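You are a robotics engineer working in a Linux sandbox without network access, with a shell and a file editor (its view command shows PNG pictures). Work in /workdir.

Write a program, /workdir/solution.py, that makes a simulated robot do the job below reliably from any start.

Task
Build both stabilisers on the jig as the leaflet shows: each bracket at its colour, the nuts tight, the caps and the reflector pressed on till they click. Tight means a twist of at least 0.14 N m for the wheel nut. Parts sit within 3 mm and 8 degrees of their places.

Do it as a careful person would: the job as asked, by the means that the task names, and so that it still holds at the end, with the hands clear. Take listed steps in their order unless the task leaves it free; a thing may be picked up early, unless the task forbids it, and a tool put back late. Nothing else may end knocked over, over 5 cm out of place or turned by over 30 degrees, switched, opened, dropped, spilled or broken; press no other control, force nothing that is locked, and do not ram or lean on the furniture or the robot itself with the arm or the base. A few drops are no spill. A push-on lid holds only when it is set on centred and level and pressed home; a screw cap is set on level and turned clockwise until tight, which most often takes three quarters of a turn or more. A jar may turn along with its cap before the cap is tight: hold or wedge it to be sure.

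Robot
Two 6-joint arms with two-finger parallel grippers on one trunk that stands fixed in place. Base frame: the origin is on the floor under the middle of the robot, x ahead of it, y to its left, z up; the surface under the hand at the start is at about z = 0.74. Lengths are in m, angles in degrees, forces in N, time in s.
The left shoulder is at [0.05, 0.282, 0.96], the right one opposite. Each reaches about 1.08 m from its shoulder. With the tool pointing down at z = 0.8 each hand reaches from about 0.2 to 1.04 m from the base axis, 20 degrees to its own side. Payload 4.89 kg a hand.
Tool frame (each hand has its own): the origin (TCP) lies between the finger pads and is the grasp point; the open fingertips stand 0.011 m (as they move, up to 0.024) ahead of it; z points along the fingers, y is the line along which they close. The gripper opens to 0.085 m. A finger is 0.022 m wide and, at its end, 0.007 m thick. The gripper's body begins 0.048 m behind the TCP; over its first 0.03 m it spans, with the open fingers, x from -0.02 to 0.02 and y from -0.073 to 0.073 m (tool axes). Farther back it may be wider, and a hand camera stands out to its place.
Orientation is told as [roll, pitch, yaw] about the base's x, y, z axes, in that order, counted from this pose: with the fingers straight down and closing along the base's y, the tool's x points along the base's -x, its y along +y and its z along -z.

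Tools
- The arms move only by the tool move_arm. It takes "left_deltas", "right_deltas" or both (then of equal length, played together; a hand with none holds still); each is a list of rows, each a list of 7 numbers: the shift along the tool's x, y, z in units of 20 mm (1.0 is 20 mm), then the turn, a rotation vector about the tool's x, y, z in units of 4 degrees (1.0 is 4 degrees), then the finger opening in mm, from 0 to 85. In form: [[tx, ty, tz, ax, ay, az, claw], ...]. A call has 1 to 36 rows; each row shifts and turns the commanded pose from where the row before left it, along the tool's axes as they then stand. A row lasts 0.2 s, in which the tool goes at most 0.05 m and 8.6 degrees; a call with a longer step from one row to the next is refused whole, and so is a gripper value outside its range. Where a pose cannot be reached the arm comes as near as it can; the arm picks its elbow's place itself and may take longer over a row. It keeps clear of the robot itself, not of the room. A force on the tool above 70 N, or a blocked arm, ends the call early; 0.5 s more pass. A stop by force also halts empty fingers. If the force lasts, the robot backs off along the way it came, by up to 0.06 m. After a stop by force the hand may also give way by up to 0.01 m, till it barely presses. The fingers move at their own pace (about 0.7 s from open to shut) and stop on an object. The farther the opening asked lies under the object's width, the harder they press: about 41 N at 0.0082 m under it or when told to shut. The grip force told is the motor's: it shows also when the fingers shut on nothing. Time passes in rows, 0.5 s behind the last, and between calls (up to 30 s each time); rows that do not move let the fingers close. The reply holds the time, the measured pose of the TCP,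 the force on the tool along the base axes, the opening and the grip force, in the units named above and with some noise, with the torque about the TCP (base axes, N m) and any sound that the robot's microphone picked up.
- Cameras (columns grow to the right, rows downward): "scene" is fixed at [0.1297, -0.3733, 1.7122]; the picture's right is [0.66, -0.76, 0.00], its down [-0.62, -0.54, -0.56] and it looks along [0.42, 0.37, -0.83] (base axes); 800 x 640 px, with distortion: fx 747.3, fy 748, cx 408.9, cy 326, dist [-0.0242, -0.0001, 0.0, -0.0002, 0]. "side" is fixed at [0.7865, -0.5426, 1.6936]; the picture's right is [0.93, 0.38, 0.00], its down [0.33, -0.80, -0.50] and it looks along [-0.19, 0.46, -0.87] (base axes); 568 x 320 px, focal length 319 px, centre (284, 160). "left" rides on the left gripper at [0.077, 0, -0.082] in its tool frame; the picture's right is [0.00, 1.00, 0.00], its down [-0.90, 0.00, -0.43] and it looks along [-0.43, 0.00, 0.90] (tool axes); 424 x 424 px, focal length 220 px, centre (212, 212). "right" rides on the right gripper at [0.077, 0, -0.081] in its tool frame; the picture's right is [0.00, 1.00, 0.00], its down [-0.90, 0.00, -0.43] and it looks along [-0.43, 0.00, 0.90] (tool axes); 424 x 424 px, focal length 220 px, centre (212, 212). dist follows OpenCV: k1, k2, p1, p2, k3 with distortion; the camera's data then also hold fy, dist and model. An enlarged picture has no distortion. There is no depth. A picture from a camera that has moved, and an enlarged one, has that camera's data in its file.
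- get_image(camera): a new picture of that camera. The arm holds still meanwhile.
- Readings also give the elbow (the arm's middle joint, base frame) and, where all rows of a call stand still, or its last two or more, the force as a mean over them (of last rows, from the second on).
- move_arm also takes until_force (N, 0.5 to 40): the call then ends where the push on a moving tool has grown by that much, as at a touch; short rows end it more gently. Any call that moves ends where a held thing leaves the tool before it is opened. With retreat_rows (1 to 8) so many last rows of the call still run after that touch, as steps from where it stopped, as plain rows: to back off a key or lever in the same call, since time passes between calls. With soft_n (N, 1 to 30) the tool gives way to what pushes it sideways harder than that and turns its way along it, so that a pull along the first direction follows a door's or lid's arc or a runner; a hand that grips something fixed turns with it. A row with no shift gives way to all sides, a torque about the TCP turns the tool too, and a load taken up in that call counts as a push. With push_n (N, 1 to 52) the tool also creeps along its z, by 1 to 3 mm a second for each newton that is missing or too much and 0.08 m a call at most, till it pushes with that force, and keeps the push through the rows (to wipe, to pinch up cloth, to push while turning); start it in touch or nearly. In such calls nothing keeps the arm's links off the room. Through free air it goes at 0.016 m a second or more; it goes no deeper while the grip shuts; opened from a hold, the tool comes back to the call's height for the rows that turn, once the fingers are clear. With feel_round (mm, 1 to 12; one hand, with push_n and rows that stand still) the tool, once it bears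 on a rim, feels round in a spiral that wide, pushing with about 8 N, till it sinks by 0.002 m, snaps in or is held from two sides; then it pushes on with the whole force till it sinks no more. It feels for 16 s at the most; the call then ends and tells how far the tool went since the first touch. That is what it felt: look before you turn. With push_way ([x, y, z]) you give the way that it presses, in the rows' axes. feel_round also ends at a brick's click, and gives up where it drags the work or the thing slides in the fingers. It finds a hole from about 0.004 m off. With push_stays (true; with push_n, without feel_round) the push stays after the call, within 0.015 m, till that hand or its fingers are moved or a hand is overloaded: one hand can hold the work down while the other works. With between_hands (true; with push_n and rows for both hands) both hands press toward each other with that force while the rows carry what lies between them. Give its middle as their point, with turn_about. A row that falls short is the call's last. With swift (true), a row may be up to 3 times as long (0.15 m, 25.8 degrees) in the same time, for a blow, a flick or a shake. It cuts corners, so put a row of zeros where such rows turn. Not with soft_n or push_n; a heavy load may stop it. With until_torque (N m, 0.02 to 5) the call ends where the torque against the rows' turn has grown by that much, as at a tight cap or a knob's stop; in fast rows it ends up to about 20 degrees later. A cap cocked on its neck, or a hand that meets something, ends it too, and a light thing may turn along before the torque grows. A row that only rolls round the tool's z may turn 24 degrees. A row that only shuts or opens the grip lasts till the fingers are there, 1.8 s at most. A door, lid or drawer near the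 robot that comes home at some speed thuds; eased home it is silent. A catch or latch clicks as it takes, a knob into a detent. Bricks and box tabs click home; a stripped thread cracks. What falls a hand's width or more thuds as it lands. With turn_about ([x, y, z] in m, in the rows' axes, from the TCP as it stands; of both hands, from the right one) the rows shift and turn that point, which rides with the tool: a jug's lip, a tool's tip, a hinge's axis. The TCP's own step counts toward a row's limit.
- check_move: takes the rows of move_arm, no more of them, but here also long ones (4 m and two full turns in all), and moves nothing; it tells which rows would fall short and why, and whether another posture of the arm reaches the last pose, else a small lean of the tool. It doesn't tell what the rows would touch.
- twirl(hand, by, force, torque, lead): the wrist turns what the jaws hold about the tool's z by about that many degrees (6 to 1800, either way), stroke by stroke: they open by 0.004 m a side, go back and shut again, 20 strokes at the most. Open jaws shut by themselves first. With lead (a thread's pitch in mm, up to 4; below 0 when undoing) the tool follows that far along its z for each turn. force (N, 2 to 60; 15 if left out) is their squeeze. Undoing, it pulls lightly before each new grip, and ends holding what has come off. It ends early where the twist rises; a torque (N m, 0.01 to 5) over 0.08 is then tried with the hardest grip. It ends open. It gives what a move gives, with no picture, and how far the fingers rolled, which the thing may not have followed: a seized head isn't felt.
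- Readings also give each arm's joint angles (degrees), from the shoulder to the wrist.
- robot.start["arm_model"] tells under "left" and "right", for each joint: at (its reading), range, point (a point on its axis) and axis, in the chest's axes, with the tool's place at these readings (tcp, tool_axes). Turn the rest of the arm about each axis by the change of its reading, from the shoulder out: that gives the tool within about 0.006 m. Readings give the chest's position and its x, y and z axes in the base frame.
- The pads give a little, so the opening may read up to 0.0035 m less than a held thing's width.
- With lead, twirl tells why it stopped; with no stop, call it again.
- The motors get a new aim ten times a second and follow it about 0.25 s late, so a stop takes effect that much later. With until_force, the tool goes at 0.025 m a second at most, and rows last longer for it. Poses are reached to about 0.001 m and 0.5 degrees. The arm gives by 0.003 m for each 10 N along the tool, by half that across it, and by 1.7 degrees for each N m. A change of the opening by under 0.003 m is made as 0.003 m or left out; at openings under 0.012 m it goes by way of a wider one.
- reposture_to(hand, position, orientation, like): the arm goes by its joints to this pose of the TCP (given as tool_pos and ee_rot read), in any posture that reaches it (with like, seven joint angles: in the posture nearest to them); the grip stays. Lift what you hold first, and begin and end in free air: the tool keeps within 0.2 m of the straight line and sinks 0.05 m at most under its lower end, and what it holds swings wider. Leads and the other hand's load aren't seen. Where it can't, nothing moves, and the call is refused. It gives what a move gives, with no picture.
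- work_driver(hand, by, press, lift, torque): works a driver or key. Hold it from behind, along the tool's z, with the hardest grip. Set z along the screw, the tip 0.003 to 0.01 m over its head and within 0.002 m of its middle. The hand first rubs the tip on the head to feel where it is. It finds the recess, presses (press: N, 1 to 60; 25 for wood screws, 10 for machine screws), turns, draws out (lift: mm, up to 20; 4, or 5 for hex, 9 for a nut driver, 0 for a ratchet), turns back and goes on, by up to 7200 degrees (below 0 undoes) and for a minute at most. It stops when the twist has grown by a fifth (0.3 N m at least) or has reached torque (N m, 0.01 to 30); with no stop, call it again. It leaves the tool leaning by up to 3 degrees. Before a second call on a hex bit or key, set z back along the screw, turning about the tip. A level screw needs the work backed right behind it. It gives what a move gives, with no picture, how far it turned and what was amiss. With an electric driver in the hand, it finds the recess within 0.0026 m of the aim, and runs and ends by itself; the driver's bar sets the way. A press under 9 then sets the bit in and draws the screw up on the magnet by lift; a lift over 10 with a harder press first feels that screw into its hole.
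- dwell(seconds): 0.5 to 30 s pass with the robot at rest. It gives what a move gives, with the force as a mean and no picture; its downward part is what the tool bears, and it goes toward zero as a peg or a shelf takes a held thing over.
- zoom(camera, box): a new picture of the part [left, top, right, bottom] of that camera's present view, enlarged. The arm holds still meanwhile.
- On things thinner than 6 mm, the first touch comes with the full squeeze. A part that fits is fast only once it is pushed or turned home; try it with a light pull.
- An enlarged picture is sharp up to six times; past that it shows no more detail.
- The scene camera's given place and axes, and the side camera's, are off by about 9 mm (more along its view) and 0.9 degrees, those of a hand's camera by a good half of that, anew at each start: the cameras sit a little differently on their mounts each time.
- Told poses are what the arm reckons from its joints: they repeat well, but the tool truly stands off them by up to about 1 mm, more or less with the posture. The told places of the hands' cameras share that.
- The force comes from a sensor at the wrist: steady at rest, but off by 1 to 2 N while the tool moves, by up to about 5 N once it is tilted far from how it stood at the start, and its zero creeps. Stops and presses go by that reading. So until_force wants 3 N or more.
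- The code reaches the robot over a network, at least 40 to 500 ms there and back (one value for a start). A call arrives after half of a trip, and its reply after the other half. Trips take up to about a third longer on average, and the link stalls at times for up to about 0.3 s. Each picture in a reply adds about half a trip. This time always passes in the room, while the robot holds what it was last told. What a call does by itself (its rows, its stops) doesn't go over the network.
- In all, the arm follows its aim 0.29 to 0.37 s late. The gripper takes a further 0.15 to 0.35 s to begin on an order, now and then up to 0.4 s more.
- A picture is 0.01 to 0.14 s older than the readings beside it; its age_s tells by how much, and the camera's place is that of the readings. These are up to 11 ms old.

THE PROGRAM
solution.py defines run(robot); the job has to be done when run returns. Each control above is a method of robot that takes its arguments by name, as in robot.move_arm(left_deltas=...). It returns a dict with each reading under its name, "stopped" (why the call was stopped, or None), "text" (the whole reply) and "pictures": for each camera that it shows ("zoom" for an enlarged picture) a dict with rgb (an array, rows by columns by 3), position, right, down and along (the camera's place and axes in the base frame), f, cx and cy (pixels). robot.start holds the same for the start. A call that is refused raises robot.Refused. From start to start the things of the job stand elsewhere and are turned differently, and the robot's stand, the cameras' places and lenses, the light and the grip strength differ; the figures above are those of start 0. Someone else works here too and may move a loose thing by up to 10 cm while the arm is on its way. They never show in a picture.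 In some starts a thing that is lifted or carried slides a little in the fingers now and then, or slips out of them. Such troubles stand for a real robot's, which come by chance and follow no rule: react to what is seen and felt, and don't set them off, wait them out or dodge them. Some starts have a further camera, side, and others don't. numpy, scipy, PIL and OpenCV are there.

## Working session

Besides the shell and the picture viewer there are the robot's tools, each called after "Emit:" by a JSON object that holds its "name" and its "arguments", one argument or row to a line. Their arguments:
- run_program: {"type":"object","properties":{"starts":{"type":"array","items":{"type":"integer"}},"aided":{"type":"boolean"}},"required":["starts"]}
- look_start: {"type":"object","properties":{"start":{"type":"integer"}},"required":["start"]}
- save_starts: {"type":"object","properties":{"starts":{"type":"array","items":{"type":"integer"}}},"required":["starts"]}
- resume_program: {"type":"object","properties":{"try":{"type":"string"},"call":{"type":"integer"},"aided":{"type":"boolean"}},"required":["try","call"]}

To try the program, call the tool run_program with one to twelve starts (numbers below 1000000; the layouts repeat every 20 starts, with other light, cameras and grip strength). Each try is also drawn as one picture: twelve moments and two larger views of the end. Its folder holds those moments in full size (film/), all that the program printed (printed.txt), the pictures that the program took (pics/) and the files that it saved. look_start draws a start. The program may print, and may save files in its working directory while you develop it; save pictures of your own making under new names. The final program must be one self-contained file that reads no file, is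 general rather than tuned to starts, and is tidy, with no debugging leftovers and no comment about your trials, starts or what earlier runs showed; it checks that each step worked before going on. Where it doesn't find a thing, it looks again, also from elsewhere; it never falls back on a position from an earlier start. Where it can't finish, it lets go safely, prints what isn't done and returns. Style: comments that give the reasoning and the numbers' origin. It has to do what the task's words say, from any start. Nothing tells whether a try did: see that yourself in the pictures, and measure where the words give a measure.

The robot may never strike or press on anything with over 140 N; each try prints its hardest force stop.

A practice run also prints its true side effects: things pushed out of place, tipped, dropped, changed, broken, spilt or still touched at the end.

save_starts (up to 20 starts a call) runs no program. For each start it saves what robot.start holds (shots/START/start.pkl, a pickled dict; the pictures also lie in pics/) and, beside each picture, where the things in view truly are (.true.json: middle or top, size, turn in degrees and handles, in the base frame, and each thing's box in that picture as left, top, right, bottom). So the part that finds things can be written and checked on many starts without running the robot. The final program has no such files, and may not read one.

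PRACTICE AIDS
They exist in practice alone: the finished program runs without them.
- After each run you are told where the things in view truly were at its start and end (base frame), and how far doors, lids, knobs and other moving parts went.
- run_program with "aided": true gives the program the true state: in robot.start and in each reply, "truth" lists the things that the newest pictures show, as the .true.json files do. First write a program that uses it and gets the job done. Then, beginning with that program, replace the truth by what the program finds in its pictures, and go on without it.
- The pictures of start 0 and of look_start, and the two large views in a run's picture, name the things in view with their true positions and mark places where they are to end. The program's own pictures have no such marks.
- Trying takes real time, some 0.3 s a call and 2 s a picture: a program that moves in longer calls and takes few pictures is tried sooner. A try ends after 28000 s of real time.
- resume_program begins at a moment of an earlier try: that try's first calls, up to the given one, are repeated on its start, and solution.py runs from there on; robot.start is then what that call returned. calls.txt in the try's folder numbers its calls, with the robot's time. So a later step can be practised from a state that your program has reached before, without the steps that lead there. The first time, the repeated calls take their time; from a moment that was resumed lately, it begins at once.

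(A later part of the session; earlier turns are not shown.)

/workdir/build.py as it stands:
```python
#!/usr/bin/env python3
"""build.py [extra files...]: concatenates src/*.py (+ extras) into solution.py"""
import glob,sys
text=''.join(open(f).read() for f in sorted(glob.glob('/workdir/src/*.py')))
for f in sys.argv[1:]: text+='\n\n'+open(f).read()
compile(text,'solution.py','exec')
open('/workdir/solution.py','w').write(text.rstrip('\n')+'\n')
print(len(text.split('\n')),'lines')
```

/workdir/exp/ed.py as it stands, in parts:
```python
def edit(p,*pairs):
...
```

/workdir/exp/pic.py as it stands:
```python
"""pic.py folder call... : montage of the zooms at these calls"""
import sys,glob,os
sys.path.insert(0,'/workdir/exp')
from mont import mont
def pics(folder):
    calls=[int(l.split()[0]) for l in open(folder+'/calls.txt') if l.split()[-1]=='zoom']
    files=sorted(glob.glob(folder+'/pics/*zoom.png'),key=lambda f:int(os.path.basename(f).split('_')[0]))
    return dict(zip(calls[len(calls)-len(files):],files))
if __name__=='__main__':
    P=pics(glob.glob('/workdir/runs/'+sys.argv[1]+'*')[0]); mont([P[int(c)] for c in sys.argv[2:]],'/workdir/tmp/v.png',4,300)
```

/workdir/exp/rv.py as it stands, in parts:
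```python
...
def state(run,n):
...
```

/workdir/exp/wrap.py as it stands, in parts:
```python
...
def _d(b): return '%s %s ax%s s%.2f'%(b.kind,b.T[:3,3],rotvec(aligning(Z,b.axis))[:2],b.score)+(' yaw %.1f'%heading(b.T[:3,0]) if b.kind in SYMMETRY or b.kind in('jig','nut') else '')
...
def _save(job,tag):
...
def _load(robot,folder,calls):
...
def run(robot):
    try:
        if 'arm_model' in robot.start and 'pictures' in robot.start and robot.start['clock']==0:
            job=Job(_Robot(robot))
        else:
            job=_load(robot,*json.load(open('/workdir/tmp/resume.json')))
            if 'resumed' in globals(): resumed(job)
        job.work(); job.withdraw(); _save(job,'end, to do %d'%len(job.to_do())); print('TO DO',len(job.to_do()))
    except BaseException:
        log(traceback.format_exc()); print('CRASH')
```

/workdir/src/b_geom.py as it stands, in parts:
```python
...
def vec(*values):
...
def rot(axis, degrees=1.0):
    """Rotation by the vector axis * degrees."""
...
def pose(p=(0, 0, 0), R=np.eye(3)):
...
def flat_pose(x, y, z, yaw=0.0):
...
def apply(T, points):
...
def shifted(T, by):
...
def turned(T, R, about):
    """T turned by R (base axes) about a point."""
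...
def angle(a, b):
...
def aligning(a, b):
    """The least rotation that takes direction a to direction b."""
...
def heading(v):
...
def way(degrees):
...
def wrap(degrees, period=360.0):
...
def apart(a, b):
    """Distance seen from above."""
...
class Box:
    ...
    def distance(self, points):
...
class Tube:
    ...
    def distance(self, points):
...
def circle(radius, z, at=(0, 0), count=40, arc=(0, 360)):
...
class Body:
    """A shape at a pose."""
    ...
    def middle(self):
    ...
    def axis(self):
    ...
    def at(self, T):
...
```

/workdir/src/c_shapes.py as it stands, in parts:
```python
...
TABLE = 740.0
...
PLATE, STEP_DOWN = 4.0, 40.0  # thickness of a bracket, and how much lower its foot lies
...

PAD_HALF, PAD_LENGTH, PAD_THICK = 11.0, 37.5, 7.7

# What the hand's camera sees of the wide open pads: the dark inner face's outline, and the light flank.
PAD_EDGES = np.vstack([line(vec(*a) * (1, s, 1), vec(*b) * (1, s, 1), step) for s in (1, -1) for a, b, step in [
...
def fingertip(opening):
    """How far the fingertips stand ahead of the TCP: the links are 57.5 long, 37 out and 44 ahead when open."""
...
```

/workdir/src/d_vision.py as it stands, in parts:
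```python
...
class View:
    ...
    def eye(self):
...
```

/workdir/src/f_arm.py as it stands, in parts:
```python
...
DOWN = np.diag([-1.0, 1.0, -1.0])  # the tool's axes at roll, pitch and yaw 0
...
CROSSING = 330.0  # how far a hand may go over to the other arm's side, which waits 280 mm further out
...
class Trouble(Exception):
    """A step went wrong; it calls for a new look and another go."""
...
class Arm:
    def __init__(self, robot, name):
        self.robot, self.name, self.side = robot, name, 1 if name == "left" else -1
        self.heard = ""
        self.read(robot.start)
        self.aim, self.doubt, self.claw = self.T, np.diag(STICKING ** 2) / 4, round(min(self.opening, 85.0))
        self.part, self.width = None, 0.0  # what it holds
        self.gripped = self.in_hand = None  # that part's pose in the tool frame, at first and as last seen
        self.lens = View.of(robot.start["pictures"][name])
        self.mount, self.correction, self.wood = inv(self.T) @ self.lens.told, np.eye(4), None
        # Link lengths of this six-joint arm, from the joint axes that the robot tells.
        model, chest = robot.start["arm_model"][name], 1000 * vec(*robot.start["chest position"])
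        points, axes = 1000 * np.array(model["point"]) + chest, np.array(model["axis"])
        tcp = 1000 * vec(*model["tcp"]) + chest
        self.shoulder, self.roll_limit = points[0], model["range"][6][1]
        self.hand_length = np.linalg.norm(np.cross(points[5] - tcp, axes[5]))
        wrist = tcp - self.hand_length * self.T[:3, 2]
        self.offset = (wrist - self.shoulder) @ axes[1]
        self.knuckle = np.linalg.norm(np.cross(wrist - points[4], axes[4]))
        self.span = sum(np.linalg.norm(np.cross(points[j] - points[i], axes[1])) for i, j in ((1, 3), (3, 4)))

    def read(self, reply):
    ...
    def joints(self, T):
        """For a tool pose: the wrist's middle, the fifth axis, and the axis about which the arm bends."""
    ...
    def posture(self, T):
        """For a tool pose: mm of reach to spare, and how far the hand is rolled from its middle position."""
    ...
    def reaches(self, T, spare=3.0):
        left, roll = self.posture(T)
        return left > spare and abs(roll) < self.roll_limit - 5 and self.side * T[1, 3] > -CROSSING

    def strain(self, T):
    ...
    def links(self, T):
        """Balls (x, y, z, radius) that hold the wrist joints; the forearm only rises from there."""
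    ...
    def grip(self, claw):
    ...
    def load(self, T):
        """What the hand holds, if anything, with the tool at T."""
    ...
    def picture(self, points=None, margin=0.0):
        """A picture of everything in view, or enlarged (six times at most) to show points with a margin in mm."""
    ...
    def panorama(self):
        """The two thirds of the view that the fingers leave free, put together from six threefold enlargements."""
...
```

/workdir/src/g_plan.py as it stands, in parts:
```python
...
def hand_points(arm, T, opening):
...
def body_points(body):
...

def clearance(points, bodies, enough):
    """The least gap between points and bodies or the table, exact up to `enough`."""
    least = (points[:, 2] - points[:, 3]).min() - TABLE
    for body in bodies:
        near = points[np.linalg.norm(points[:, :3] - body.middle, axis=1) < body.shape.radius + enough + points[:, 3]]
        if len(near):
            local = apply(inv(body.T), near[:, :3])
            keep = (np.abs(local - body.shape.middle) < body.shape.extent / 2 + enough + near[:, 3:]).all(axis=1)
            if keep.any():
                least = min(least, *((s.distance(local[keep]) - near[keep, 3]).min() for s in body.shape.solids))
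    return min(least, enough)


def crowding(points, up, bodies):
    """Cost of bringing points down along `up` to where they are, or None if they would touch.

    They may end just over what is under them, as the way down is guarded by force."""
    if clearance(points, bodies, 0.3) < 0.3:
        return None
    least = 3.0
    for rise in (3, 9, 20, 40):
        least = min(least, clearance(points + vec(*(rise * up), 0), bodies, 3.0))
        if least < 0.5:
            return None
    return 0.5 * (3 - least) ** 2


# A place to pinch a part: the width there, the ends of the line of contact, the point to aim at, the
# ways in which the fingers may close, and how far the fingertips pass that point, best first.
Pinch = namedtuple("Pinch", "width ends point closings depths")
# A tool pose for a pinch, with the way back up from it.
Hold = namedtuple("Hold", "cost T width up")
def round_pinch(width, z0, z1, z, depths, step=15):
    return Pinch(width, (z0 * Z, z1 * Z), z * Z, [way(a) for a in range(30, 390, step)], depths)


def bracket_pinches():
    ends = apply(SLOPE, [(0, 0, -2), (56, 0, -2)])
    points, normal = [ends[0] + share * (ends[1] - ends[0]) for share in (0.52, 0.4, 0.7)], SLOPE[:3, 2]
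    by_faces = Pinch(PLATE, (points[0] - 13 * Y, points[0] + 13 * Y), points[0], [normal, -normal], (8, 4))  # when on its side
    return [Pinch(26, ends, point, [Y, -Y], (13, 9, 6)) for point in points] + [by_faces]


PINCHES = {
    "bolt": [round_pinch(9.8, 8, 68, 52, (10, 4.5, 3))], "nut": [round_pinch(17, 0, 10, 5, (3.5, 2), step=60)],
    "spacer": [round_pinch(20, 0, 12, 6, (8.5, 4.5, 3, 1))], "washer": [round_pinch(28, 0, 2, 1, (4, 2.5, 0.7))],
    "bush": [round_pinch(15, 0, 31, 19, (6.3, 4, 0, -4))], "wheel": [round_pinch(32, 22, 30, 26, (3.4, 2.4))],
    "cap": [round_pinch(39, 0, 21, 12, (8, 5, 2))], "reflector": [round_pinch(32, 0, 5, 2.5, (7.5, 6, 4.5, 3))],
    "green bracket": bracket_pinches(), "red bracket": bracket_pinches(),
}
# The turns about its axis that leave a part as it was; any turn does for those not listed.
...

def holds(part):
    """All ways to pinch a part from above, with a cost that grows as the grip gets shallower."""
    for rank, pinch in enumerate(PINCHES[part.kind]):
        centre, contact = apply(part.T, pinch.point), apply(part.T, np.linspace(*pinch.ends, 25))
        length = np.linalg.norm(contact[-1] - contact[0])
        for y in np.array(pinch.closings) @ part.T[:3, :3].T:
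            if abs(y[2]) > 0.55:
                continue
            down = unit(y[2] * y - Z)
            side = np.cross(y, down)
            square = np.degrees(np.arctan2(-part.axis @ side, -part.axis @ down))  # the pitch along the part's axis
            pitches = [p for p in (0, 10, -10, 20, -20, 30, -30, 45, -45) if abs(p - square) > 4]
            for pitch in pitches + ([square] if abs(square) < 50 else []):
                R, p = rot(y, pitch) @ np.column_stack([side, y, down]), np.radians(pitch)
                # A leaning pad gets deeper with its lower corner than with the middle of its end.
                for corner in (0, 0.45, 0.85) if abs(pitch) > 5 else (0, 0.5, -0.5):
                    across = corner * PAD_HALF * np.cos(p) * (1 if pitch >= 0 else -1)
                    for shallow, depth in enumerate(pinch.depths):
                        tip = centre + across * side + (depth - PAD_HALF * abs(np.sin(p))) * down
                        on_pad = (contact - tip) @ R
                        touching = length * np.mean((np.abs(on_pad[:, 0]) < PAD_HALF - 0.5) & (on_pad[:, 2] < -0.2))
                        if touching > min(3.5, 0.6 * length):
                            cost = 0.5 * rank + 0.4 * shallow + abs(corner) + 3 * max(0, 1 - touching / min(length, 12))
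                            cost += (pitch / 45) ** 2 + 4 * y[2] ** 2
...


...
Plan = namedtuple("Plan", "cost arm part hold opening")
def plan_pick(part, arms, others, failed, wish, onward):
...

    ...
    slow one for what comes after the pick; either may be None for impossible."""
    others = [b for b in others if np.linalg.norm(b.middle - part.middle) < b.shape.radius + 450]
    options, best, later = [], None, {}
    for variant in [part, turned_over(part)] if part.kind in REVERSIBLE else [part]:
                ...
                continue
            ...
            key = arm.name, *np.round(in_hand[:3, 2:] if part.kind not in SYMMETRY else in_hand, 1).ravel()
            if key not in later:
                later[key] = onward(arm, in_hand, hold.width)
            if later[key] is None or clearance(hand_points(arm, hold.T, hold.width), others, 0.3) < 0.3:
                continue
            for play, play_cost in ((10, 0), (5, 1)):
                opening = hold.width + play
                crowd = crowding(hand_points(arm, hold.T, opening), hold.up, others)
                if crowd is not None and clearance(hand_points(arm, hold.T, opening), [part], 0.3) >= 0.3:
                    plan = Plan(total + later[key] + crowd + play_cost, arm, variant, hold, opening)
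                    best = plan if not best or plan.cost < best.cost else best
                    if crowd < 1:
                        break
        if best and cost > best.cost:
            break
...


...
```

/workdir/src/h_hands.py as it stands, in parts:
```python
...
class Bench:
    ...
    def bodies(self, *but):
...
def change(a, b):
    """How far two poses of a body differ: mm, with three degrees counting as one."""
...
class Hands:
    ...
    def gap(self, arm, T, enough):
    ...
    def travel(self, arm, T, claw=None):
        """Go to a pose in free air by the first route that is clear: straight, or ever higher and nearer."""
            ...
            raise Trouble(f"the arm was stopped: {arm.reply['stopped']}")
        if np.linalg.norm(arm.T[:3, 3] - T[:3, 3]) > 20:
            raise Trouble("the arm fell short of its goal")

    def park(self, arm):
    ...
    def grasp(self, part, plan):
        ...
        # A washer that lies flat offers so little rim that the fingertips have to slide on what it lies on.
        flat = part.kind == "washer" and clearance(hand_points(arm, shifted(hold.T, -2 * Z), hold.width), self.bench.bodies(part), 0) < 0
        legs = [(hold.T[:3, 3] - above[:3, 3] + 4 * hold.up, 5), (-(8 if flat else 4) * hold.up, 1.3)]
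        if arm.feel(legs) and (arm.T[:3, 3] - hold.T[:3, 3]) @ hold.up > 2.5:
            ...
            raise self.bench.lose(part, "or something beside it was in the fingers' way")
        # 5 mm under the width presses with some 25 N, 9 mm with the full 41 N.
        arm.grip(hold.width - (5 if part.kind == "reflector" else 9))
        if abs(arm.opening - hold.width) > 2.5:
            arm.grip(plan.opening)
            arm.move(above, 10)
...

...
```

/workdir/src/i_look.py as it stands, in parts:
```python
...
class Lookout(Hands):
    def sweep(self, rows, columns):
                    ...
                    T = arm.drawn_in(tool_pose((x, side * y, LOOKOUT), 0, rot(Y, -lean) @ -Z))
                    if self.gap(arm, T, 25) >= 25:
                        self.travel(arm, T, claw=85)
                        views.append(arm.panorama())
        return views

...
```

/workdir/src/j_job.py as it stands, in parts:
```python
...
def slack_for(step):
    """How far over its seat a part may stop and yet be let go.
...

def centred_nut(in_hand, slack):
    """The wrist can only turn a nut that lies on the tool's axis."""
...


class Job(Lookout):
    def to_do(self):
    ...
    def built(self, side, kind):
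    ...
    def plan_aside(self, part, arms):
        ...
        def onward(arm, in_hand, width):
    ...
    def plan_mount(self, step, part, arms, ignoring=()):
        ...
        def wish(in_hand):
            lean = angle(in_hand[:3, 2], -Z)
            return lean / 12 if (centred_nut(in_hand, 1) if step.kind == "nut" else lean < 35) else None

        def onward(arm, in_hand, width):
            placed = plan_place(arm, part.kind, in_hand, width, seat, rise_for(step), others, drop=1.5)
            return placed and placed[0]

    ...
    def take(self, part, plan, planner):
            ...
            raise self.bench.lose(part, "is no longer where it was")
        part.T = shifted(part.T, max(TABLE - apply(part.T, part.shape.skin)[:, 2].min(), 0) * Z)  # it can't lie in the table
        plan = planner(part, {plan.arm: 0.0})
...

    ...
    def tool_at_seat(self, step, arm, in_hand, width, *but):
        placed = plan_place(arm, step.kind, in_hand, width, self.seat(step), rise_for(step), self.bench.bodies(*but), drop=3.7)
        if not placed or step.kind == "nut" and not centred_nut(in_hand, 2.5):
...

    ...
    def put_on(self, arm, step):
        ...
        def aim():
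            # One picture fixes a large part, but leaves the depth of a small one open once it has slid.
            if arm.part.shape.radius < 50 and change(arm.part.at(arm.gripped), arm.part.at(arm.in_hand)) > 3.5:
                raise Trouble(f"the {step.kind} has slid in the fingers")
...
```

```bash
cd /workdir && cat > tmp/a.py <<'E'
exec(open('/workdir/exp/rv.py').read())
job=state('024_start14',220); print([_d(b) for b in job.bench.loose if b.kind=='spacer'])
job=state('024_start0',285)
E
python3 tmp/a.py; cat src/e_find.py
```

```text
['spacer [ 522.23 -192.08  740.  ] ax[-0. -0.] s0.60', 'spacer [ 809.04 -121.4   747.85] ax[0. 0.] s0.53']


# ------------------------------------------------------------------------------------ finding things by their colours

COLOURS = ["wood", "pale", "table", "light", "dark", "brass", "pink", "red", "green", "blue"]
RANDOM = np.random.default_rng(0)


def ramp(x, low, high):
    return np.clip((x - low) / (high - low), 0, 1)


def tints(rgb):
    """Logarithms of red over green, of blue over green, and of green."""
    r, g, b = np.moveaxis(np.log(rgb.astype(np.float32) + 4), -1, 0)
    return np.stack([r - g, b - g, g], axis=-1)


def commonest_tint(views):
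    """The tint of the table's wood, which is the reference that takes out a camera's colour cast."""
    samples = np.vstack([tints(cv2.blur(view.rgb, (5, 5))[::8, ::8]).reshape(-1, 3) for view in views])
    middle = np.median(samples, axis=0)
    for width in 0.1, 0.05, 0.03, 0.03:
        middle = np.median(samples[apart(samples, middle) < width], axis=0)
    return middle.astype(np.float32)


def colour_evidence(rgb, wood):
    """For each of COLOURS a map from -1 (not that colour) to 1.  The limits lie in the gaps between the
    things' tints: against the wood, grey is at red -0.21 and blue 0.3, the paler boards at red -0.05."""
    red, blue, bright = np.moveaxis(tints(rgb) - wood, -1, 0)
    bare = np.hypot(red, blue) < 0.08
    if bare.mean() > 0.05:  # each picture has its own exposure
        red, bright = red - np.median(red[bare]), bright - np.median(bright[bare])
    # The boards differ from the table by less than the light does from place to place.
    pale = 0.08 * bright - red
    usual = cv2.blur(pale * bare, (241, 241)) / (cv2.blur(np.float32(bare), (241, 241)) + 0.01)
    pale = ramp(cv2.GaussianBlur(pale - usual, (0, 0), 1.2), -0.03, 0.06)
    hueless = ramp(red, 0.3, 0.15) * ramp(red, -0.45, -0.33) * ramp(blue, 0.55, 0.45) * ramp(blue, -0.32, -0.2)
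    grey, wooden = hueless * ramp(blue, 0.04, 0.14), hueless * ramp(np.abs(blue), 0.13, 0.07)
    maps = [wooden, wooden * pale, 1 - wooden * pale, grey * ramp(bright, -0.6, -0.3),
            hueless * ramp(bright, 0.3, -0.1) * ramp(0.5 * (blue - red) - 0.12 * bright, 0.06, 0.14),
            ramp(blue, -0.14, -0.28) * ramp(red, 0.55, 0.4) * ramp(red, -0.25, -0.1),
            ramp(red, 0.05, 0.25) * ramp(blue, 0.45, 0.6), ramp(red, 0.3, 0.55) * ramp(blue, 0.6, 0.45) * ramp(blue, -0.4, -0.25),
            ramp(red, -0.38, -0.6) * ramp(blue, 0.35, 0.2), ramp(red, -0.28, -0.4) * ramp(blue, 0.38, 0.5)]
    return 2 * np.float32(maps) - 1


# What gives each kind away: a spot of this colour and radius.
SPOTS = {"jig": ("blue", 22), "board": ("pale", 50), "stand": ("pale", 22), "wheel": ("light", 40),
         "green bracket": ("green", 14), "red bracket": ("red", 14), "cap": ("pink", 19), "reflector": ("red", 14),
         "bush": ("brass", 8), "bolt": ("dark", 5), "washer": ("light", 13), "nut": ("light", 9), "spacer": ("dark", 10)}
FIXTURES = ("jig", "leaflet", "board", "stand")  # these stand level on the table
HEX_TURNS = {"bolt": (0, 20, 40), "nut": (0, 20, 40)}  # a hexagon's fit finds its way from 10 degrees off
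CELL = 2.0  # mm per cell of a top view


def turned_over(part):
    """The part upside down, with much the same outline."""
    patches = part.shape.paint[0]
    middle = np.average(patches[:, :3], axis=0, weights=np.linalg.norm(patches[:, 3:], axis=1))
    return part.at(turned(part.T, rot(part.T[:3, 1], 180), apply(part.T, middle * (part.kind.endswith("bracket"), 0, 1))))


def fall(body, others):
    """How far a body would sink till it rests; None if it floats, or sticks in something, by over 5 mm."""
    points, drops = body_points(body), np.arange(-5, 5.6, 0.5)
    gaps = np.array([clearance(points - (0, 0, drop, 0), others, 0.0) for drop in drops])
    drop = drops[gaps > gaps.max() - 0.3].max()
    return drop if drop < 5.1 and gaps.max() > -3 else None


class Search:
    """Pictures of a part of the bench, and what in them is not yet accounted for."""

    def __init__(self, views, low, high, known=()):
        self.views, self.known, self.coarse, self.evidence = views, [], [], []
        self.ceiling = 130 if known else 70  # a part may come to rest on what has been built
        self.confine(low, high)
        for view in views:
            shrink = max(1, round(view.scale(view.at_height(view.size / 2, TABLE))))  # to about a pixel per mm
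            width, height = (view.size // shrink).astype(int)
            rgb = cv2.resize(view.rgb[:height * shrink, :width * shrink], (width, height), interpolation=cv2.INTER_AREA)
            self.coarse.append(View(view.T, view.f / shrink, view.centre / shrink, vec(width, height)))
            self.evidence.append(colour_evidence(rgb, view.arm.wood))
            self.evidence[-1][:, [0, -1]] = self.evidence[-1][:, :, [0, -1]] = 0  # all that is out of view lands here
            for body in view.screens:
                self.evidence[-1][:, self.silhouette(self.coarse[-1], body, body.shape.solids, 3)] = 0
        for body in known:
            self.account_for(body)

    def confine(self, low, high):
        self.low, self.cells = vec(*low[:2], TABLE), tuple(int(n) for n in np.subtract(high, low)[:2] / CELL)

    @staticmethod
    def silhouette(view, body, solids, margin):
        mask = np.zeros(view.size[::-1].astype(int), np.uint8)
        for solid in solids:
            points = solid.corners() if isinstance(solid, Box) else solid.skin_points(max(solid.radius / 4, 2))
            pixels = np.clip(view.project(apply(body.T, points)), -1e4, 1e4)
            cv2.fillConvexPoly(mask, cv2.convexHull(np.round(pixels).astype(np.int32)), 1)
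        return cv2.dilate(mask, np.ones((2 * margin + 1, 2 * margin + 1), np.uint8)) > 0

    def account_for(self, body):
        """Its own colours no longer count where it is seen, and what is missing there may be hidden by it."""
        self.known.append(body)
        solids = body.shape.solids
        for view, evidence in zip(self.coarse, self.evidence):
            hidden = self.silhouette(view, body, [s for s in solids if s.colour != "pale"], 0)
            evidence[:, hidden] = np.maximum(evidence[:, hidden], 0)
            for colour in {s.colour for s in solids} - {None}:
                evidence[COLOURS.index(colour), self.silhouette(view, body, [s for s in solids if s.colour == colour], 1)] = 0
            if body.kind == "leaflet":  # the print has all colours
                evidence[:, self.silhouette(view, body, solids, 3)] = 0

    def from_above(self, colour, height):
        """How many pictures show a colour, less how many don't, on a level over the table; and how many tell."""
        total, telling = np.zeros((2, *self.cells[::-1]), np.float32)
        for view, evidence in zip(self.coarse, self.evidence):
            lens = np.array([[view.f, 0, view.centre[0] - 0.5], [0, view.f, view.centre[1] - 0.5], [0, 0, 1]])
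            plane = np.column_stack([CELL * X, CELL * Y, self.low + height * Z - view.eye])
            level = cv2.warpPerspective(evidence[COLOURS.index(colour)], lens @ view.T[:3, :3].T @ plane, self.cells,
                                        flags=cv2.INTER_LINEAR | cv2.WARP_INVERSE_MAP)
            total, telling = total + level, telling + np.abs(level)
        return total, telling

    def wood(self):
        """A top view of the table's level: 1 where all pictures show wood, -1 where none does, 0 where none tells."""
        total, telling = self.from_above("wood", 0)
        return total / (telling + 0.3)

    def table(self):
        """The corners of the table, as far as it is seen: most rows and columns of wood end there, or sooner."""
        count, labels, stats, _ = cv2.connectedComponentsWithStats(cv2.erode(np.uint8(self.wood() > 0.4), np.ones((7, 7))))
        wood = labels == 1 + stats[1:, cv2.CC_STAT_AREA].argmax()
        ends = [[np.flatnonzero(row)[[0, -1]] for row in rows if row.any()] for rows in (wood, wood.T)]
        low, high = ([np.percentile(np.array(e)[:, i], share) + margin for e in ends] for i, share, margin in ((0, 15, -3), (1, 85, 3)))
        return self.low[:2] + CELL * vec(*low), self.low[:2] + CELL * vec(*high)

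    def clutter(self):
        """Boxes, 100 mm high, on whatever else hides the wood."""
        strange = np.uint8(self.wood() < -0.3)
        for body in self.known:
            corners = cv2.convexHull(np.int32((body.outline() - self.low)[:, :2] / CELL))
            cv2.polylines(cv2.fillConvexPoly(strange, corners, 0), [corners], True, 0, round(100 / CELL))
        strange = cv2.morphologyEx(np.pad(strange[10:-10, 10:-10], 10), cv2.MORPH_OPEN, np.ones((5, 5)))
        return [Body("clutter", pose(self.low), Shape([Box(CELL * vec(x, x + width), CELL * vec(y, y + depth), (0, 100))]))
                for x, y, width, depth, _ in cv2.connectedComponentsWithStats(strange)[2][1:]]

    def leaflet_edges(self):
        """Guesses at the leaflets: their lower edge is where the wood ends along 420 mm, well before the table does."""
        wood, half, strip = self.wood(), round(210 / CELL), round(30 / CELL)
        pattern = np.full((2 * (half + strip), 2 * strip), 0.5, np.float32)
        pattern[strip:-strip, strip:] = -1
        match = cv2.filter2D(wood, -1, pattern / np.abs(pattern).sum(), borderType=cv2.BORDER_CONSTANT)[:, :-3 * strip]
        while match.max() > 0.25:
            row, column = np.unravel_index(match.argmax(), match.shape)
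            match[max(row - 2 * half, 0):row + 2 * half] = 0
            yield [(Body("leaflet", flat_pose(*self.low + CELL * vec(column, row + slide, 0), yaw)), 0)
                   for yaw in (0, 5, -5, 10, -10) for slide in (0, 8, -8)]

    def spots(self, kind):
        """Points where the pictures agree on a spot like that of a kind, the clearest first."""
        (colour, radius), levels = SPOTS[kind], []
        heights = [8] if colour == "pale" else range(8, self.ceiling, 14)
        for height in heights:
            total, telling = self.from_above(colour, height)
            share = ((total + telling) / (2 * telling + 1)) ** 2
            levels.append(cv2.GaussianBlur(share, (0, 0), 0.5 * radius / CELL) - cv2.GaussianBlur(share, (0, 0), 1.6 * radius / CELL))
        levels = np.array(levels)
        while levels.max() > 0.04:
            level, row, column = np.unravel_index(levels.argmax(), levels.shape)
            yield self.low + (CELL * column, CELL * row, heights[level])
            near = round(1.5 * radius / CELL) + 3
            levels[:, max(row - near, 0):row + near, max(column - near, 0):column + near] = 0

    def rate(self, shape, turns, middles, views, every=1):
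        """For many poses of a shape: the area seen in the right colours less that in wrong ones, and their sum."""
        patches, colours = shape.paint
        patches, colours = np.float32(patches[::every]), np.array([COLOURS.index(c) for c in colours[::every]])
        turns = np.float32(turns).transpose(0, 2, 1)
        points, normals = np.float32(patches[:, :3] - shape.middle) @ turns + np.float32(middles)[:, None], patches[:, 3:] @ turns
        right = seen = np.zeros(len(turns))
        for i in views:
            view, evidence = self.coarse[i], self.evidence[i]
            rays = points - np.float32(view.eye)
            local = rays @ np.float32(view.T[:3, :3])
            depth = np.maximum(local[..., 2], 1)
            column, row = (np.clip(view.f * local[..., k] / depth + view.centre[k], 0, view.size[k] - 1).astype(int) for k in (0, 1))
            votes = evidence[colours, row, column] * np.maximum(-np.einsum("ijk,ijk->ij", rays, normals), 0) / depth
            right, seen = right + votes.sum(axis=1), seen + np.abs(votes).sum(axis=1)
        return right, seen

    def climb(self, kind, spot, posture):
        """The pose near a spot that covers the right colours best: many random ones, the better bred on.

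        With a posture (a rotation) only its turns about the vertical are tried."""
        shape, views = SHAPES[kind], [i for i, view in enumerate(self.coarse) if view.shows(spot[None], border=-10)[0]]
        count, rounds = round(shape.radius * (8 if posture is not None else 20)) + 100, 20 if posture is not None else 32
        shifting, turning = np.ones(3) - Z * (kind in FIXTURES), Z if posture is not None else np.ones(3)
        if posture is None:
            turns = Rotation.from_quat(RANDOM.normal(size=(count, 4))).as_matrix()
        else:
            turns = rot(RANDOM.uniform(-1, 1, (count, 1)) * Z, 180) @ posture
        anchors = shape.paint[0][np.array(shape.paint[1]) == SPOTS[kind][0], :3] - shape.middle
        middles = RANDOM.normal(spot, 0.4 * SPOTS[kind][1], (count, 3)) - np.einsum("nij,nj->ni", turns, RANDOM.choice(anchors, count))
        middles[:, 2] = TABLE + shape.middle[2] if kind in FIXTURES else middles[:, 2]
        scores = self.rate(shape, turns, middles, views, 3)[0]
        for stride, kept in zip(np.geomspace(1.5 * np.sqrt(shape.radius), 0.5, rounds), np.geomspace(rounds, 1, rounds).astype(int)):
            best = np.argsort(-scores)[:kept]
            steps = RANDOM.normal(0, stride, (2, 10 * kept, 3)) * RANDOM.random((2, 10 * kept, 1))
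            steps[:, ::10] = 0
            turns = rot(steps[0] * turning, 80 / shape.radius) @ np.repeat(turns[best], 10, axis=0)
            middles = steps[1] * shifting + np.repeat(middles[best], 10, axis=0)
            scores = self.rate(shape, turns, middles, views, 3 if kept > 6 else 1)[0]
            best = scores.reshape(kept, 10).argmax(axis=1) + 10 * np.arange(kept)
            turns, middles, scores = turns[best], middles[best], scores[best]
        return Body(kind, pose(middles[0] - turns[0] @ shape.middle, turns[0]))

    def purity(self, body):
        """From -1 to 1: how far the body, where it is seen, has its own colours."""
        right, seen = self.rate(body.shape, body.T[None, :3, :3], body.middle[None], range(len(self.views)))
        return right[0] / (seen[0] + 0.3 * body.shape.radius ** 2)

    def guesses(self, kind, spot):
        """Rough poses of a thing at a spot, each with the degrees by which it may yet tilt."""
        if kind in FIXTURES:
            body = self.climb(kind, spot, np.eye(3))
            shapes = [body.shape, SHAPES["mirrored board"]] if kind == "board" else [body.shape]
            return [(Body(kind, pose(body.middle, body.T[:3, :3] @ rot(Z, turn)) @ pose(-shape.middle), shape), 0)
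                    for shape in shapes for turn in ((0, 180) if kind in ("board", "stand") else [0])]
        askew = self.climb(kind, spot, None)
        if self.purity(askew) < 0.2:
            return []
        upright = self.climb(kind, spot, np.eye(3))
        guesses = [(upright, 0), (askew, 8), (self.climb(kind, spot, rot(X, 90)), 2)]
        # Colours say little about which way up a part is, how a squat one leans, or how a hexagon is turned.
        guesses += [(turned_over(body), tilt) for body, tilt in guesses if kind not in REVERSIBLE]
        guesses += [(upright.at(turned(upright.T, rot(way(a), 22), upright.middle)), 8) for a in range(0, 360, 60)]
        return [(body.at(body.T @ flat_pose(0, 0, 0, turn)), tilt) for body, tilt in guesses
                for turn in HEX_TURNS.get(kind, [0]) if self.purity(body) > 0.1]

    def best_fit(self, guesses):
        """Of some guesses, the one that rests on something and whose edges fit best; or None."""
        fits, around = [], np.vstack([np.zeros((0, 3)), *(guess.outline() for guess, _ in guesses)])
        views = [view.cropped(around, 15) for view in self.views if view.shows(around, border=0).any()]
        for guess, tilt in guesses:
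            if fits and fits[-1][0] > 0.75:
                break
            near = [b for b in self.known if apart(b.middle, guess.middle) < b.shape.radius + guess.shape.radius + 100]
            fixture = guess.kind in FIXTURES
            fit = refine(guess, views, (4, 4, 0 if fixture else 4, tilt, tilt, 8), near, max(3.0, guess.shape.radius / 22))
            # A few edges at the rim of one picture fit almost anything.
            fit.score *= min(1, sum(view.shows(fit.outline()).mean() for view in self.views) / 1.5) ** 0.5
            drop = fall(fit, near)
            fit.T = fit.T if fixture or drop is None else shifted(fit.T, -drop * Z)
            # One that rests on nothing known needs a clear fit; a bracket's stand is only found after it.
            merit = fit.score - (0.2 if drop is None and "bracket" not in fit.kind else 0)
            if DEBUG: print('      ', guess.middle, tilt, '%.0f' % angle(guess.axis, Z), fit.middle, 'tilt %.0f edge %.2f pur %.2f' % (angle(fit.axis, Z), fit.score, self.purity(fit)), drop)
            if merit > (0.25 if fixture else SURE) and (fixture or self.purity(fit) > 0.1):
                fits.append((merit - 0.005 * tilt, fit))  # most things stand upright or lie level
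        return max(fits, key=lambda entry: entry[0], default=(0, None))[1]

    def usual_places(self, kind):
        """Guesses from what is known so far: a stand under a raised bracket, and the parts on a board's pegs."""
        for body in self.known:
            if kind == "stand" and "bracket" in body.kind and angle(body.axis, Z) < 5:
                yield [(Body(kind, flat_pose(*body.T[:2, 3], TABLE, heading(body.T[:3, 0]))), 0)]
            for x, y, z in BOARD_PLACES.get(kind, []) if body.kind == "board" else []:
                place = body.T @ flat_pose(x, y * np.sign(body.shape.middle[1]), z)
                yield [(Body(kind, place @ flat_pose(0, 0, 0, turn)), 0) for turn in HEX_TURNS.get(kind, [0])]

    def find(self, kind, count):
        """Up to so many things of a kind, the likeliest; they are then accounted for."""
        found = []
        unexplained = (spot for spot in itertools.islice(self.spots(kind), 2 * count + 8) if all(b.distance(spot) > 8 for b in found))
        leads = itertools.chain(self.usual_places(kind), (self.guesses(kind, spot) for spot in unexplained))
        for guesses in self.leaflet_edges() if kind == "leaflet" else leads:
            body = self.best_fit(guesses)
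            if body:
                twins = [b for b in found if np.linalg.norm(b.middle - body.middle) < 0.8 * body.shape.extent[:2].min()]
                found[:] = [b for b in found if b not in twins] + [max([body, *twins], key=lambda b: b.score)]
            if sum(b.score > 0.5 for b in found) >= count:
                break
        found = sorted(found, key=lambda b: -b.score - 0.5 * self.purity(b))[:count]
        for body in found:
            self.account_for(body)
        return found
DEBUG = False
```

```bash
cd /workdir && cat exp/ed.py && cat > tmp/e.py <<'E'
exec(open('exp/ed.py').read())
edit('g_plan.py',
'''# A place to pinch a part: the width there, the ends of the line of contact, the point to aim at, the
# ways in which the fingers may close, and how far the fingertips pass that point, best first.
Pinch = namedtuple("Pinch", "width ends point closings depths")''',
'''# A place to pinch a part: the width there, points that the pads may touch, the point to aim at, the
# ways in which the fingers may close, and how far the fingertips pass that point, best first.
Pinch = namedtuple("Pinch", "width contact point closings depths")''',
'''    return Pinch(width, (z0 * Z, z1 * Z), z * Z, [way(a) for a in range(30, 390, step)], depths)
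''',
'''    return Pinch(width, np.linspace(z0 * Z, z1 * Z, 25), z * Z, [way(a) for a in range(30, 390, step)], depths)


def end_pinch(length, radius, depths):
    """For a ring that has rolled to where its sides can't be got at."""
    return Pinch(length, circle(radius, length / 2, count=24)[:, :3], length / 2 * Z, [Z, -Z], depths)
''',
'''    by_faces = Pinch(PLATE, (points[0] - 13 * Y, points[0] + 13 * Y), points[0], [normal, -normal], (8, 4))  # when on its side
    return [Pinch(26, ends, point, [Y, -Y], (13, 9, 6)) for point in points] + [by_faces]
''',
'''    on_its_side = Pinch(PLATE, points[0] + np.linspace(-13 * Y, 13 * Y, 25), points[0], [normal, -normal], (8, 4))
    return [Pinch(26, np.linspace(*ends, 25), point, [Y, -Y], (13, 9, 6)) for point in points] + [on_its_side]
''',
'''    "bolt": [round_pinch(9.8, 8, 68, 52, (10, 4.5, 3))], "nut": [round_pinch(17, 0, 10, 5, (3.5, 2), step=60)],
    "spacer": [round_pinch(20, 0, 12, 6, (8.5, 4.5, 3, 1))], "washer": [round_pinch(28, 0, 2, 1, (4, 2.5, 0.7))],
    "bush": [round_pinch(15, 0, 31, 19, (6.3, 4, 0, -4))], "wheel": [round_pinch(32, 22, 30, 26, (3.4, 2.4))],
    "cap": [round_pinch(39, 0, 21, 12, (8, 5, 2))], "reflector": [round_pinch(32, 0, 5, 2.5, (7.5, 6, 4.5, 3))],
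    "green bracket": bracket_pinches(), "red bracket": bracket_pinches(),
''',
'''    "bolt": [round_pinch(9.8, 8, 68, z, (10, 4.5, 3)) for z in (52, 25)],
    "spacer": [round_pinch(20, 0, 12, 6, (8.5, 4.5, 3, 1)), end_pinch(12, 8, (8, 3, 0))],
    "washer": [round_pinch(28, 0, 2, 1, (4.5, 3.5))],
    "bush": [round_pinch(15, 0, 31, 19, (6.3, 4, 0, -4)), end_pinch(31, 6.4, (6.3, 2, 0))],
    "wheel": [round_pinch(32, 22, 30, 26, (3.4, 2.4))],
    "nut": [round_pinch(17, 0, 10, 5, (3.5, 2), step=60), end_pinch(10, 7, (7, 3, 0))],
    "cap": [round_pinch(39, 0, 21, 12, (8, 5, 2))],
    "reflector": [round_pinch(32, 0, 5, 2.5, (7.5, 6, 4.5, 3))],
    "green bracket": bracket_pinches(),
    "red bracket": bracket_pinches(),
''',
'''def holds(part):
    """All ways to pinch a part from above, with a cost that grows as the grip gets shallower."""
    for rank, pinch in enumerate(PINCHES[part.kind]):
        centre, contact = apply(part.T, pinch.point), apply(part.T, np.linspace(*pinch.ends, 25))
        length = np.linalg.norm(contact[-1] - contact[0])
''',
'''def scoops(washer):
    """Holds for a washer that lies flat.  It is thinner than the bevel at the pads' ends, so the hand leans
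    far over and takes it with their sharp sides, their lowest corner a little past its middle."""
    for yaw, (pitch, past, cost) in itertools.product(range(0, 360, 15), ((62, 2.8, 2), (50, 2.4, 5))):
        T = washer.T @ flat_pose(0, 0, 0.6, yaw) @ pose(-past * X, rot(Y, pitch) @ DOWN) @ pose((PAD_HALF, 0, -fingertip(28)))
        yield Hold(cost, T, 28, Z)


def holds(part):
    """All ways to pinch a part from above, with a cost that grows as the grip gets shallower."""
    if part.kind == "washer" and angle(part.axis, Z) < 20:
        yield from scoops(part)
    for rank, pinch in enumerate(PINCHES[part.kind]):
        centre, contact = apply(part.T, pinch.point), apply(part.T, pinch.contact)
        length = np.linalg.norm(contact - contact[0], axis=1).max()
''',
'(0, 10, -10, 20, -20, 30, -30, 45, -45) if','(0, 10, -10, 20, -20, 30, -30, 45, -45, 60) if',
'(on_pad[:, 2] < -0.2))','(on_pad[:, 2] < -PAD_BEVEL))',
'''            if key not in later:
                later[key] = onward(arm, in_hand, hold.width)
            if later[key] is None or clearance(hand_points(arm, hold.T, hold.width), others, 0.3) < 0.3:
                continue
''',
'''            if later.get(key, 0) is None or clearance(hand_points(arm, hold.T, hold.width), others, 0.3) < 0.3:
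                continue
''',
'''                if crowd is not None and clearance(hand_points(arm, hold.T, opening), [part], 0.3) >= 0.3:
                    plan = Plan(total + later[key] + crowd + play_cost, arm, variant, hold, opening)
                    best = plan if not best or plan.cost < best.cost else best
                    if crowd < 1:
                        break
''',
'''                if crowd is None or clearance(hand_points(arm, hold.T, opening), [part], 0.3) < 0.3:
                    continue
                if key not in later:
                    later[key] = onward(arm, in_hand, hold.width)
                if later[key] is not None:
                    plan = Plan(total + later[key] + crowd + play_cost, arm, variant, hold, opening)
                    best = plan if not best or plan.cost < best.cost else best
                if later[key] is None or crowd < 1:
                    break
''',
'''    least = (points[:, 2] - points[:, 3]).min() - TABLE
    for body in bodies:
''','''    least = (points[:, 2] - points[:, 3]).min() - TABLE
    for body in bodies:
        if least < floor:
            break
''',
'''def clearance(points, bodies, enough):
    """The least gap between points and bodies or the table, exact up to `enough`."""''',
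'''def clearance(points, bodies, enough, floor=-np.inf):
    """The least gap between points and bodies or the table, exact from `floor` up to `enough`."""''',
'''def crowding(points, up, bodies):''','''def touches(points, bodies):
    return clearance(points, bodies, 0.3, floor=0.3) < 0.3


def crowding(points, up, bodies):''',
'if clearance(points, bodies, 0.3) < 0.3:','if touches(points, bodies):',
'clearance(hand_points(arm, hold.T, hold.width), others, 0.3) < 0.3','touches(hand_points(arm, hold.T, hold.width), others)',
'clearance(hand_points(arm, hold.T, opening), [part], 0.3) < 0.3','touches(hand_points(arm, hold.T, opening), [part])',
'''    others = [b for b in others if np.linalg.norm(b.middle - part.middle) < b.shape.radius + 450]
''','''    others = sorted((b for b in others if b.distance(part.middle) < 450), key=lambda b: b.distance(part.middle))
''')
edit('c_shapes.py','PAD_HALF, PAD_LENGTH, PAD_THICK = 11.0, 37.5, 7.7\n','PAD_HALF, PAD_LENGTH, PAD_THICK = 11.0, 37.5, 7.7\nPAD_BEVEL = 2.3  # the end of a pad slopes away over this length, and rides over what it meets there\n')
edit('f_arm.py',
'''        self.shoulder, self.roll_limit = points[0], model["range"][6][1]
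''','''        self.shoulder, self.roll_limit = points[0], model["range"][6][1]
        self.barred = []  # places of the wrist that the robot would not go to
''',
'''        left, roll = self.posture(T)
        return left > spare and abs(roll) < self.roll_limit - 5 and self.side * T[1, 3] > -CROSSING
''','''        """Whether the arm can take a pose; the robot keeps the wrist 300 mm off the other shoulder, and off the trunk."""
        left, roll = self.posture(T)
        if left < spare or abs(roll) > self.roll_limit - 5 or self.side * T[1, 3] < -CROSSING:
            return False
        balls = self.links(T)[:, :3]
        clear = apart(balls, self.shoulder * (1, -1, 1)).min() > 300 and balls[:, 0].min() > 150
        return clear and all(np.linalg.norm(balls[1] - place) > 60 for place in self.barred)
''')
edit('h_hands.py',
'''        if np.linalg.norm(arm.T[:3, 3] - T[:3, 3]) > 20:
            raise Trouble("the arm fell short of its goal")
''','''        if np.linalg.norm(arm.T[:3, 3] - T[:3, 3]) > 12 or angle(arm.T[:3, 2], T[:3, 2]) > 4:
            arm.barred.append(arm.joints(T)[0])
            raise Trouble("the arm fell short of its goal")
''',
'''        flat = part.kind == "washer" and clearance(hand_points(arm, shifted(hold.T, -2 * Z), hold.width), self.bench.bodies(part), 0) < 0
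''','''        flat = part.kind == "washer" and touches(hand_points(arm, shifted(hold.T, -2 * Z), hold.width), self.bench.bodies(part))
''',
'''        # 5 mm under the width presses with some 25 N, 9 mm with the full 41 N.
        arm.grip(hold.width - (5 if part.kind == "reflector" else 9))
        if abs(arm.opening - hold.width) > 2.5:
''','''        if flat:  # close gently, or it shoots out
            arm.grip(hold.width + 2)
            arm.grip(hold.width - 1)
        # 5 mm under the width presses with some 25 N, 9 mm with the full 41 N.
        arm.grip(hold.width - (5 if flat or part.kind == "reflector" else 9))
        if not -3.5 < arm.opening - hold.width < 2.5:
''')
edit('i_look.py',
'''                    if self.gap(arm, T, 25) >= 25:
                        self.travel(arm, T, claw=85)
                        views.append(arm.panorama())''','''                    if arm.reaches(T) and self.gap(arm, T, 25) >= 25:
                        self.travel(arm, T, claw=85)
                        views.append(arm.panorama())''',
'''            if self.gap(arm, T, 25) >= 25:
                self.travel(arm, T, claw=85)
                views.append(arm.picture(area))''','''            if arm.reaches(T) and self.gap(arm, T, 25) >= 25:
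                self.travel(arm, T, claw=85)
                views.append(arm.picture(area))''')
edit('j_job.py',
'''            return lean / 12 if (centred_nut(in_hand, 1) if step.kind == "nut" else lean < 35) else None
''','''            allowed = centred_nut(in_hand, 1) if step.kind == "nut" else lean < (65 if step.kind == "washer" else 35)
            return lean / 12 if allowed else None
''',
'others, drop=1.5)','others, drop_for(step) - 2.2)',
'self.bench.bodies(*but), drop=3.7)','self.bench.bodies(*but), drop_for(step))',
'''def centred_nut(''','''def drop_for(step):
    """How far over its seat a part may be let go where the fingers land on something first."""
    return min(slack_for(step), 6.0)


def centred_nut(''',
'''        part.T = shifted(part.T, max(TABLE -''','''        if part.shape.radius < 35 and angle(part.axis, Z) < 4:  # a small part stands more level than pictures can tell
            part.T = turned(part.T, aligning(part.axis, Z), part.middle)
        part.T = shifted(part.T, max(TABLE -''',
'''            # One picture fixes a large part, but leaves the depth of a small one open once it has slid.
            if arm.part.shape.radius < 50 and change(''','''            # One picture fixes a wide part, but leaves the depth of a slim one open once it has slid.
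            if arm.part.shape.radius < 50 and step.kind != "washer" and change(''')
E
python3 tmp/e.py && python3 build.py exp/wrap.py && cat > exp/drop.py <<'E'
"""drop.py run cp kind n : can a part that has dropped somewhere near the jig be got at?"""
exec(open('/workdir/exp/rv.py').read())
import time
run,cp,kind,n=sys.argv[1],int(sys.argv[2]),sys.argv[3],int(sys.argv[4]); job=state(run,cp); b=job.bench; rng=np.random.default_rng(1)
for a in job.arms.values(): a.barred=[]
print([x.kind for x in b.built[-1]]); done=0
while done<n:
    R=rot(Z,rng.uniform(0,360))@(rot(X,90) if kind in('bush','bolt') or kind!='washer' and rng.random()<.5 else np.eye(3))
    x,y=rng.uniform(-190,70),rng.uniform(-140,140); p=Body(kind,pose((0,0,0),R)); sk=apply(p.T,p.shape.skin)
    on=-165<x<28 and abs(y)<119
    p.T=shifted(p.T,apply(b.jig.T,(x,y,0))-vec(*p.middle[:2],sk[:,2].min()-(8.3 if on else 0)))
    p.T=shifted(p.T,max(TABLE-apply(p.T,p.shape.skin)[:,2].min(),0)*Z)
    if clearance(body_points(p),b.bodies(),1)<-0.2: continue
    done+=1; b.loose.append(p); t=time.time(); plan=job.plan_aside(p,dict.fromkeys(job.arms.values(),0.0))
    extra=''
    if not plan and hasattr(job,'plan_nudge'): extra='nudge '+str(job.plan_nudge(p) is not None)
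    b.loose.remove(p)
    print('%5.0f %5.0f yaw %4.0f lying %d'%(x,y,heading(p.axis),p.axis[2]<.5),'cost %.1f tilt %.0f w %.0f'%(plan.cost,angle(plan.hold.T[:3,2],-Z),plan.hold.width) if plan else 'NONE',extra,'%.0fs'%(time.time()-t),flush=True)
E
export OMP_NUM_THREADS=1; (timeout 500 python3 exp/drop.py 024_start0 552 bush 24 > tmp/o1.txt 2>&1 &  timeout 500 python3 exp/drop.py 024_start4 550 washer 24 > tmp/o2.txt 2>&1; wait); paste tmp/o1.txt tmp/o2.txt | column -t -s$'\t' | cut -c1-160
```

```text
def edit(p,*pairs):
    s=open('/workdir/src/'+p).read()
    for a,b in zip(pairs[::2],pairs[1::2]):
        assert s.count(a)==1,(p,a,s.count(a)); s=s.replace(a,b)
    open('/workdir/src/'+p,'w').write(s)
2160 linesbash: column: command not found
```

```bash
cd /workdir && paste tmp/o1.txt tmp/o2.txt | cut -c1-160
```

```text
['bolt', 'red bracket', 'spacer', 'washer']	['bolt', 'red bracket', 'spacer', 'washer', 'bush', 'wheel']
   57  -100 yaw   94 lying 1 cost 5.9 tilt 20 w 15  1s	   57  -100 yaw    0 lying 0 NONE  1s
 -109   -21 yaw -108 lying 1 cost 2.0 tilt 30 w 15  0s	 -109   -21 yaw    0 lying 0 cost 3.4 tilt 62 w 28  5s
  -84    14 yaw -152 lying 1 cost 1.9 tilt 30 w 15  0s	  -84    14 yaw    0 lying 0 cost 3.8 tilt 62 w 28  5s
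    6    11 yaw  -80 lying 1 cost 9.4 tilt 10 w 15  5s	    6    11 yaw    0 lying 0 NONE  9s
 -155   -27 yaw   73 lying 1 cost 2.0 tilt 30 w 15  0s	 -155   -27 yaw    0 lying 0 cost 3.1 tilt 62 w 28  4s
  -64   135 yaw   11 lying 1 cost 14.1 tilt 20 w 31  10s	 -122    70 yaw    0 lying 0 NONE  9s
   -2    12 yaw -104 lying 1 cost 9.6 tilt 10 w 15  5s	  -64   135 yaw    0 lying 0 NONE  1s
 -148   132 yaw   10 lying 1 cost 14.3 tilt 10 w 31  12s	   -2    12 yaw    0 lying 0 NONE  10s
 -160    35 yaw   96 lying 1 cost 2.1 tilt 30 w 15  0s	 -160    35 yaw    0 lying 0 cost 3.1 tilt 62 w 28  4s
  -31   117 yaw -170 lying 1 cost 7.5 tilt 41 w 15  2s	  -31   117 yaw    0 lying 0 NONE  6s
  -53   -11 yaw  -76 lying 1 cost 2.2 tilt 30 w 15  1s	  -53   -11 yaw    0 lying 0 cost 4.1 tilt 62 w 28  5s
  -57    71 yaw   93 lying 1 NONE  14s	 -122    95 yaw    0 lying 0 NONE  9s
 -188    41 yaw    9 lying 1 cost 1.9 tilt 30 w 15  0s	  -57    71 yaw    0 lying 0 NONE  10s
 -151    -5 yaw -103 lying 1 cost 2.0 tilt 30 w 15  0s	 -188    41 yaw    0 lying 0 cost 3.4 tilt 62 w 28  1s
  -80    25 yaw -128 lying 1 cost 1.9 tilt 30 w 15  0s	 -151    -5 yaw    0 lying 0 cost 2.9 tilt 62 w 28  4s
  -15   117 yaw  -81 lying 1 cost 2.2 tilt 30 w 15  0s	  -80    25 yaw    0 lying 0 cost 3.6 tilt 62 w 28  5s
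 -144   -29 yaw  159 lying 1 cost 1.9 tilt 30 w 15  0s	  -15   117 yaw    0 lying 0 NONE  6s
 -122   -22 yaw  -88 lying 1 cost 2.2 tilt 30 w 15  0s	 -144   -29 yaw    0 lying 0 cost 3.1 tilt 62 w 28  5s
  -25   -33 yaw  -52 lying 1 cost 1.9 tilt 30 w 15  0s	 -122   -22 yaw    0 lying 0 cost 3.2 tilt 62 w 28  5s
  -20   -19 yaw  171 lying 1 cost 2.1 tilt 45 w 15  0s	  -25   -33 yaw    0 lying 0 NONE  10s
 -157   -35 yaw  161 lying 1 cost 1.9 tilt 30 w 15  0s	  -20   -19 yaw    0 lying 0 NONE  10s
  -17   -12 yaw   62 lying 1 cost 8.1 tilt 10 w 15  4s	 -127   -68 yaw    0 lying 0 NONE  10s
  -73   -37 yaw   41 lying 1 cost 14.1 tilt 20 w 31  20s	 -123    74 yaw    0 lying 0 NONE  10s
 -109    21 yaw   23 lying 1 cost 1.9 tilt 30 w 15  0s	 -157   -35 yaw    0 lying 0 cost 3.2 tilt 62 w 28  4s
```

```bash
cd /workdir && python3 - <<'E'
s=open('exp/wrap.py').read()
s=s.replace("job=_load(robot,*json.load(open('/workdir/tmp/resume.json')))","_r=json.load(open('/workdir/tmp/resume.json')); job=_load(robot,*(_r[os.getcwd().split('start')[-1]] if isinstance(_r,dict) else _r))")
open('exp/wrap.py','w').write(s)
E
cat > exp/stop.py <<'E'
# dev only: end before the nuts
_td=Job.next_move
def _stop(s):
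    if s.to_do()[0].kind=='nut' and not s.bench.lost: _save(s,'STOP'); print('STOPPED before nuts'); raise KeyboardInterrupt
    return _td(s)
Job.next_move=_stop
E
echo '{"4":["/workdir/runs/024_start4",550],"0":["/workdir/runs/024_start0",552],"13":["/workdir/runs/024_start13",523]}' > tmp/resume.json; python3 build.py exp/wrap.py exp/stop.py
```

```text
2168 lines
```

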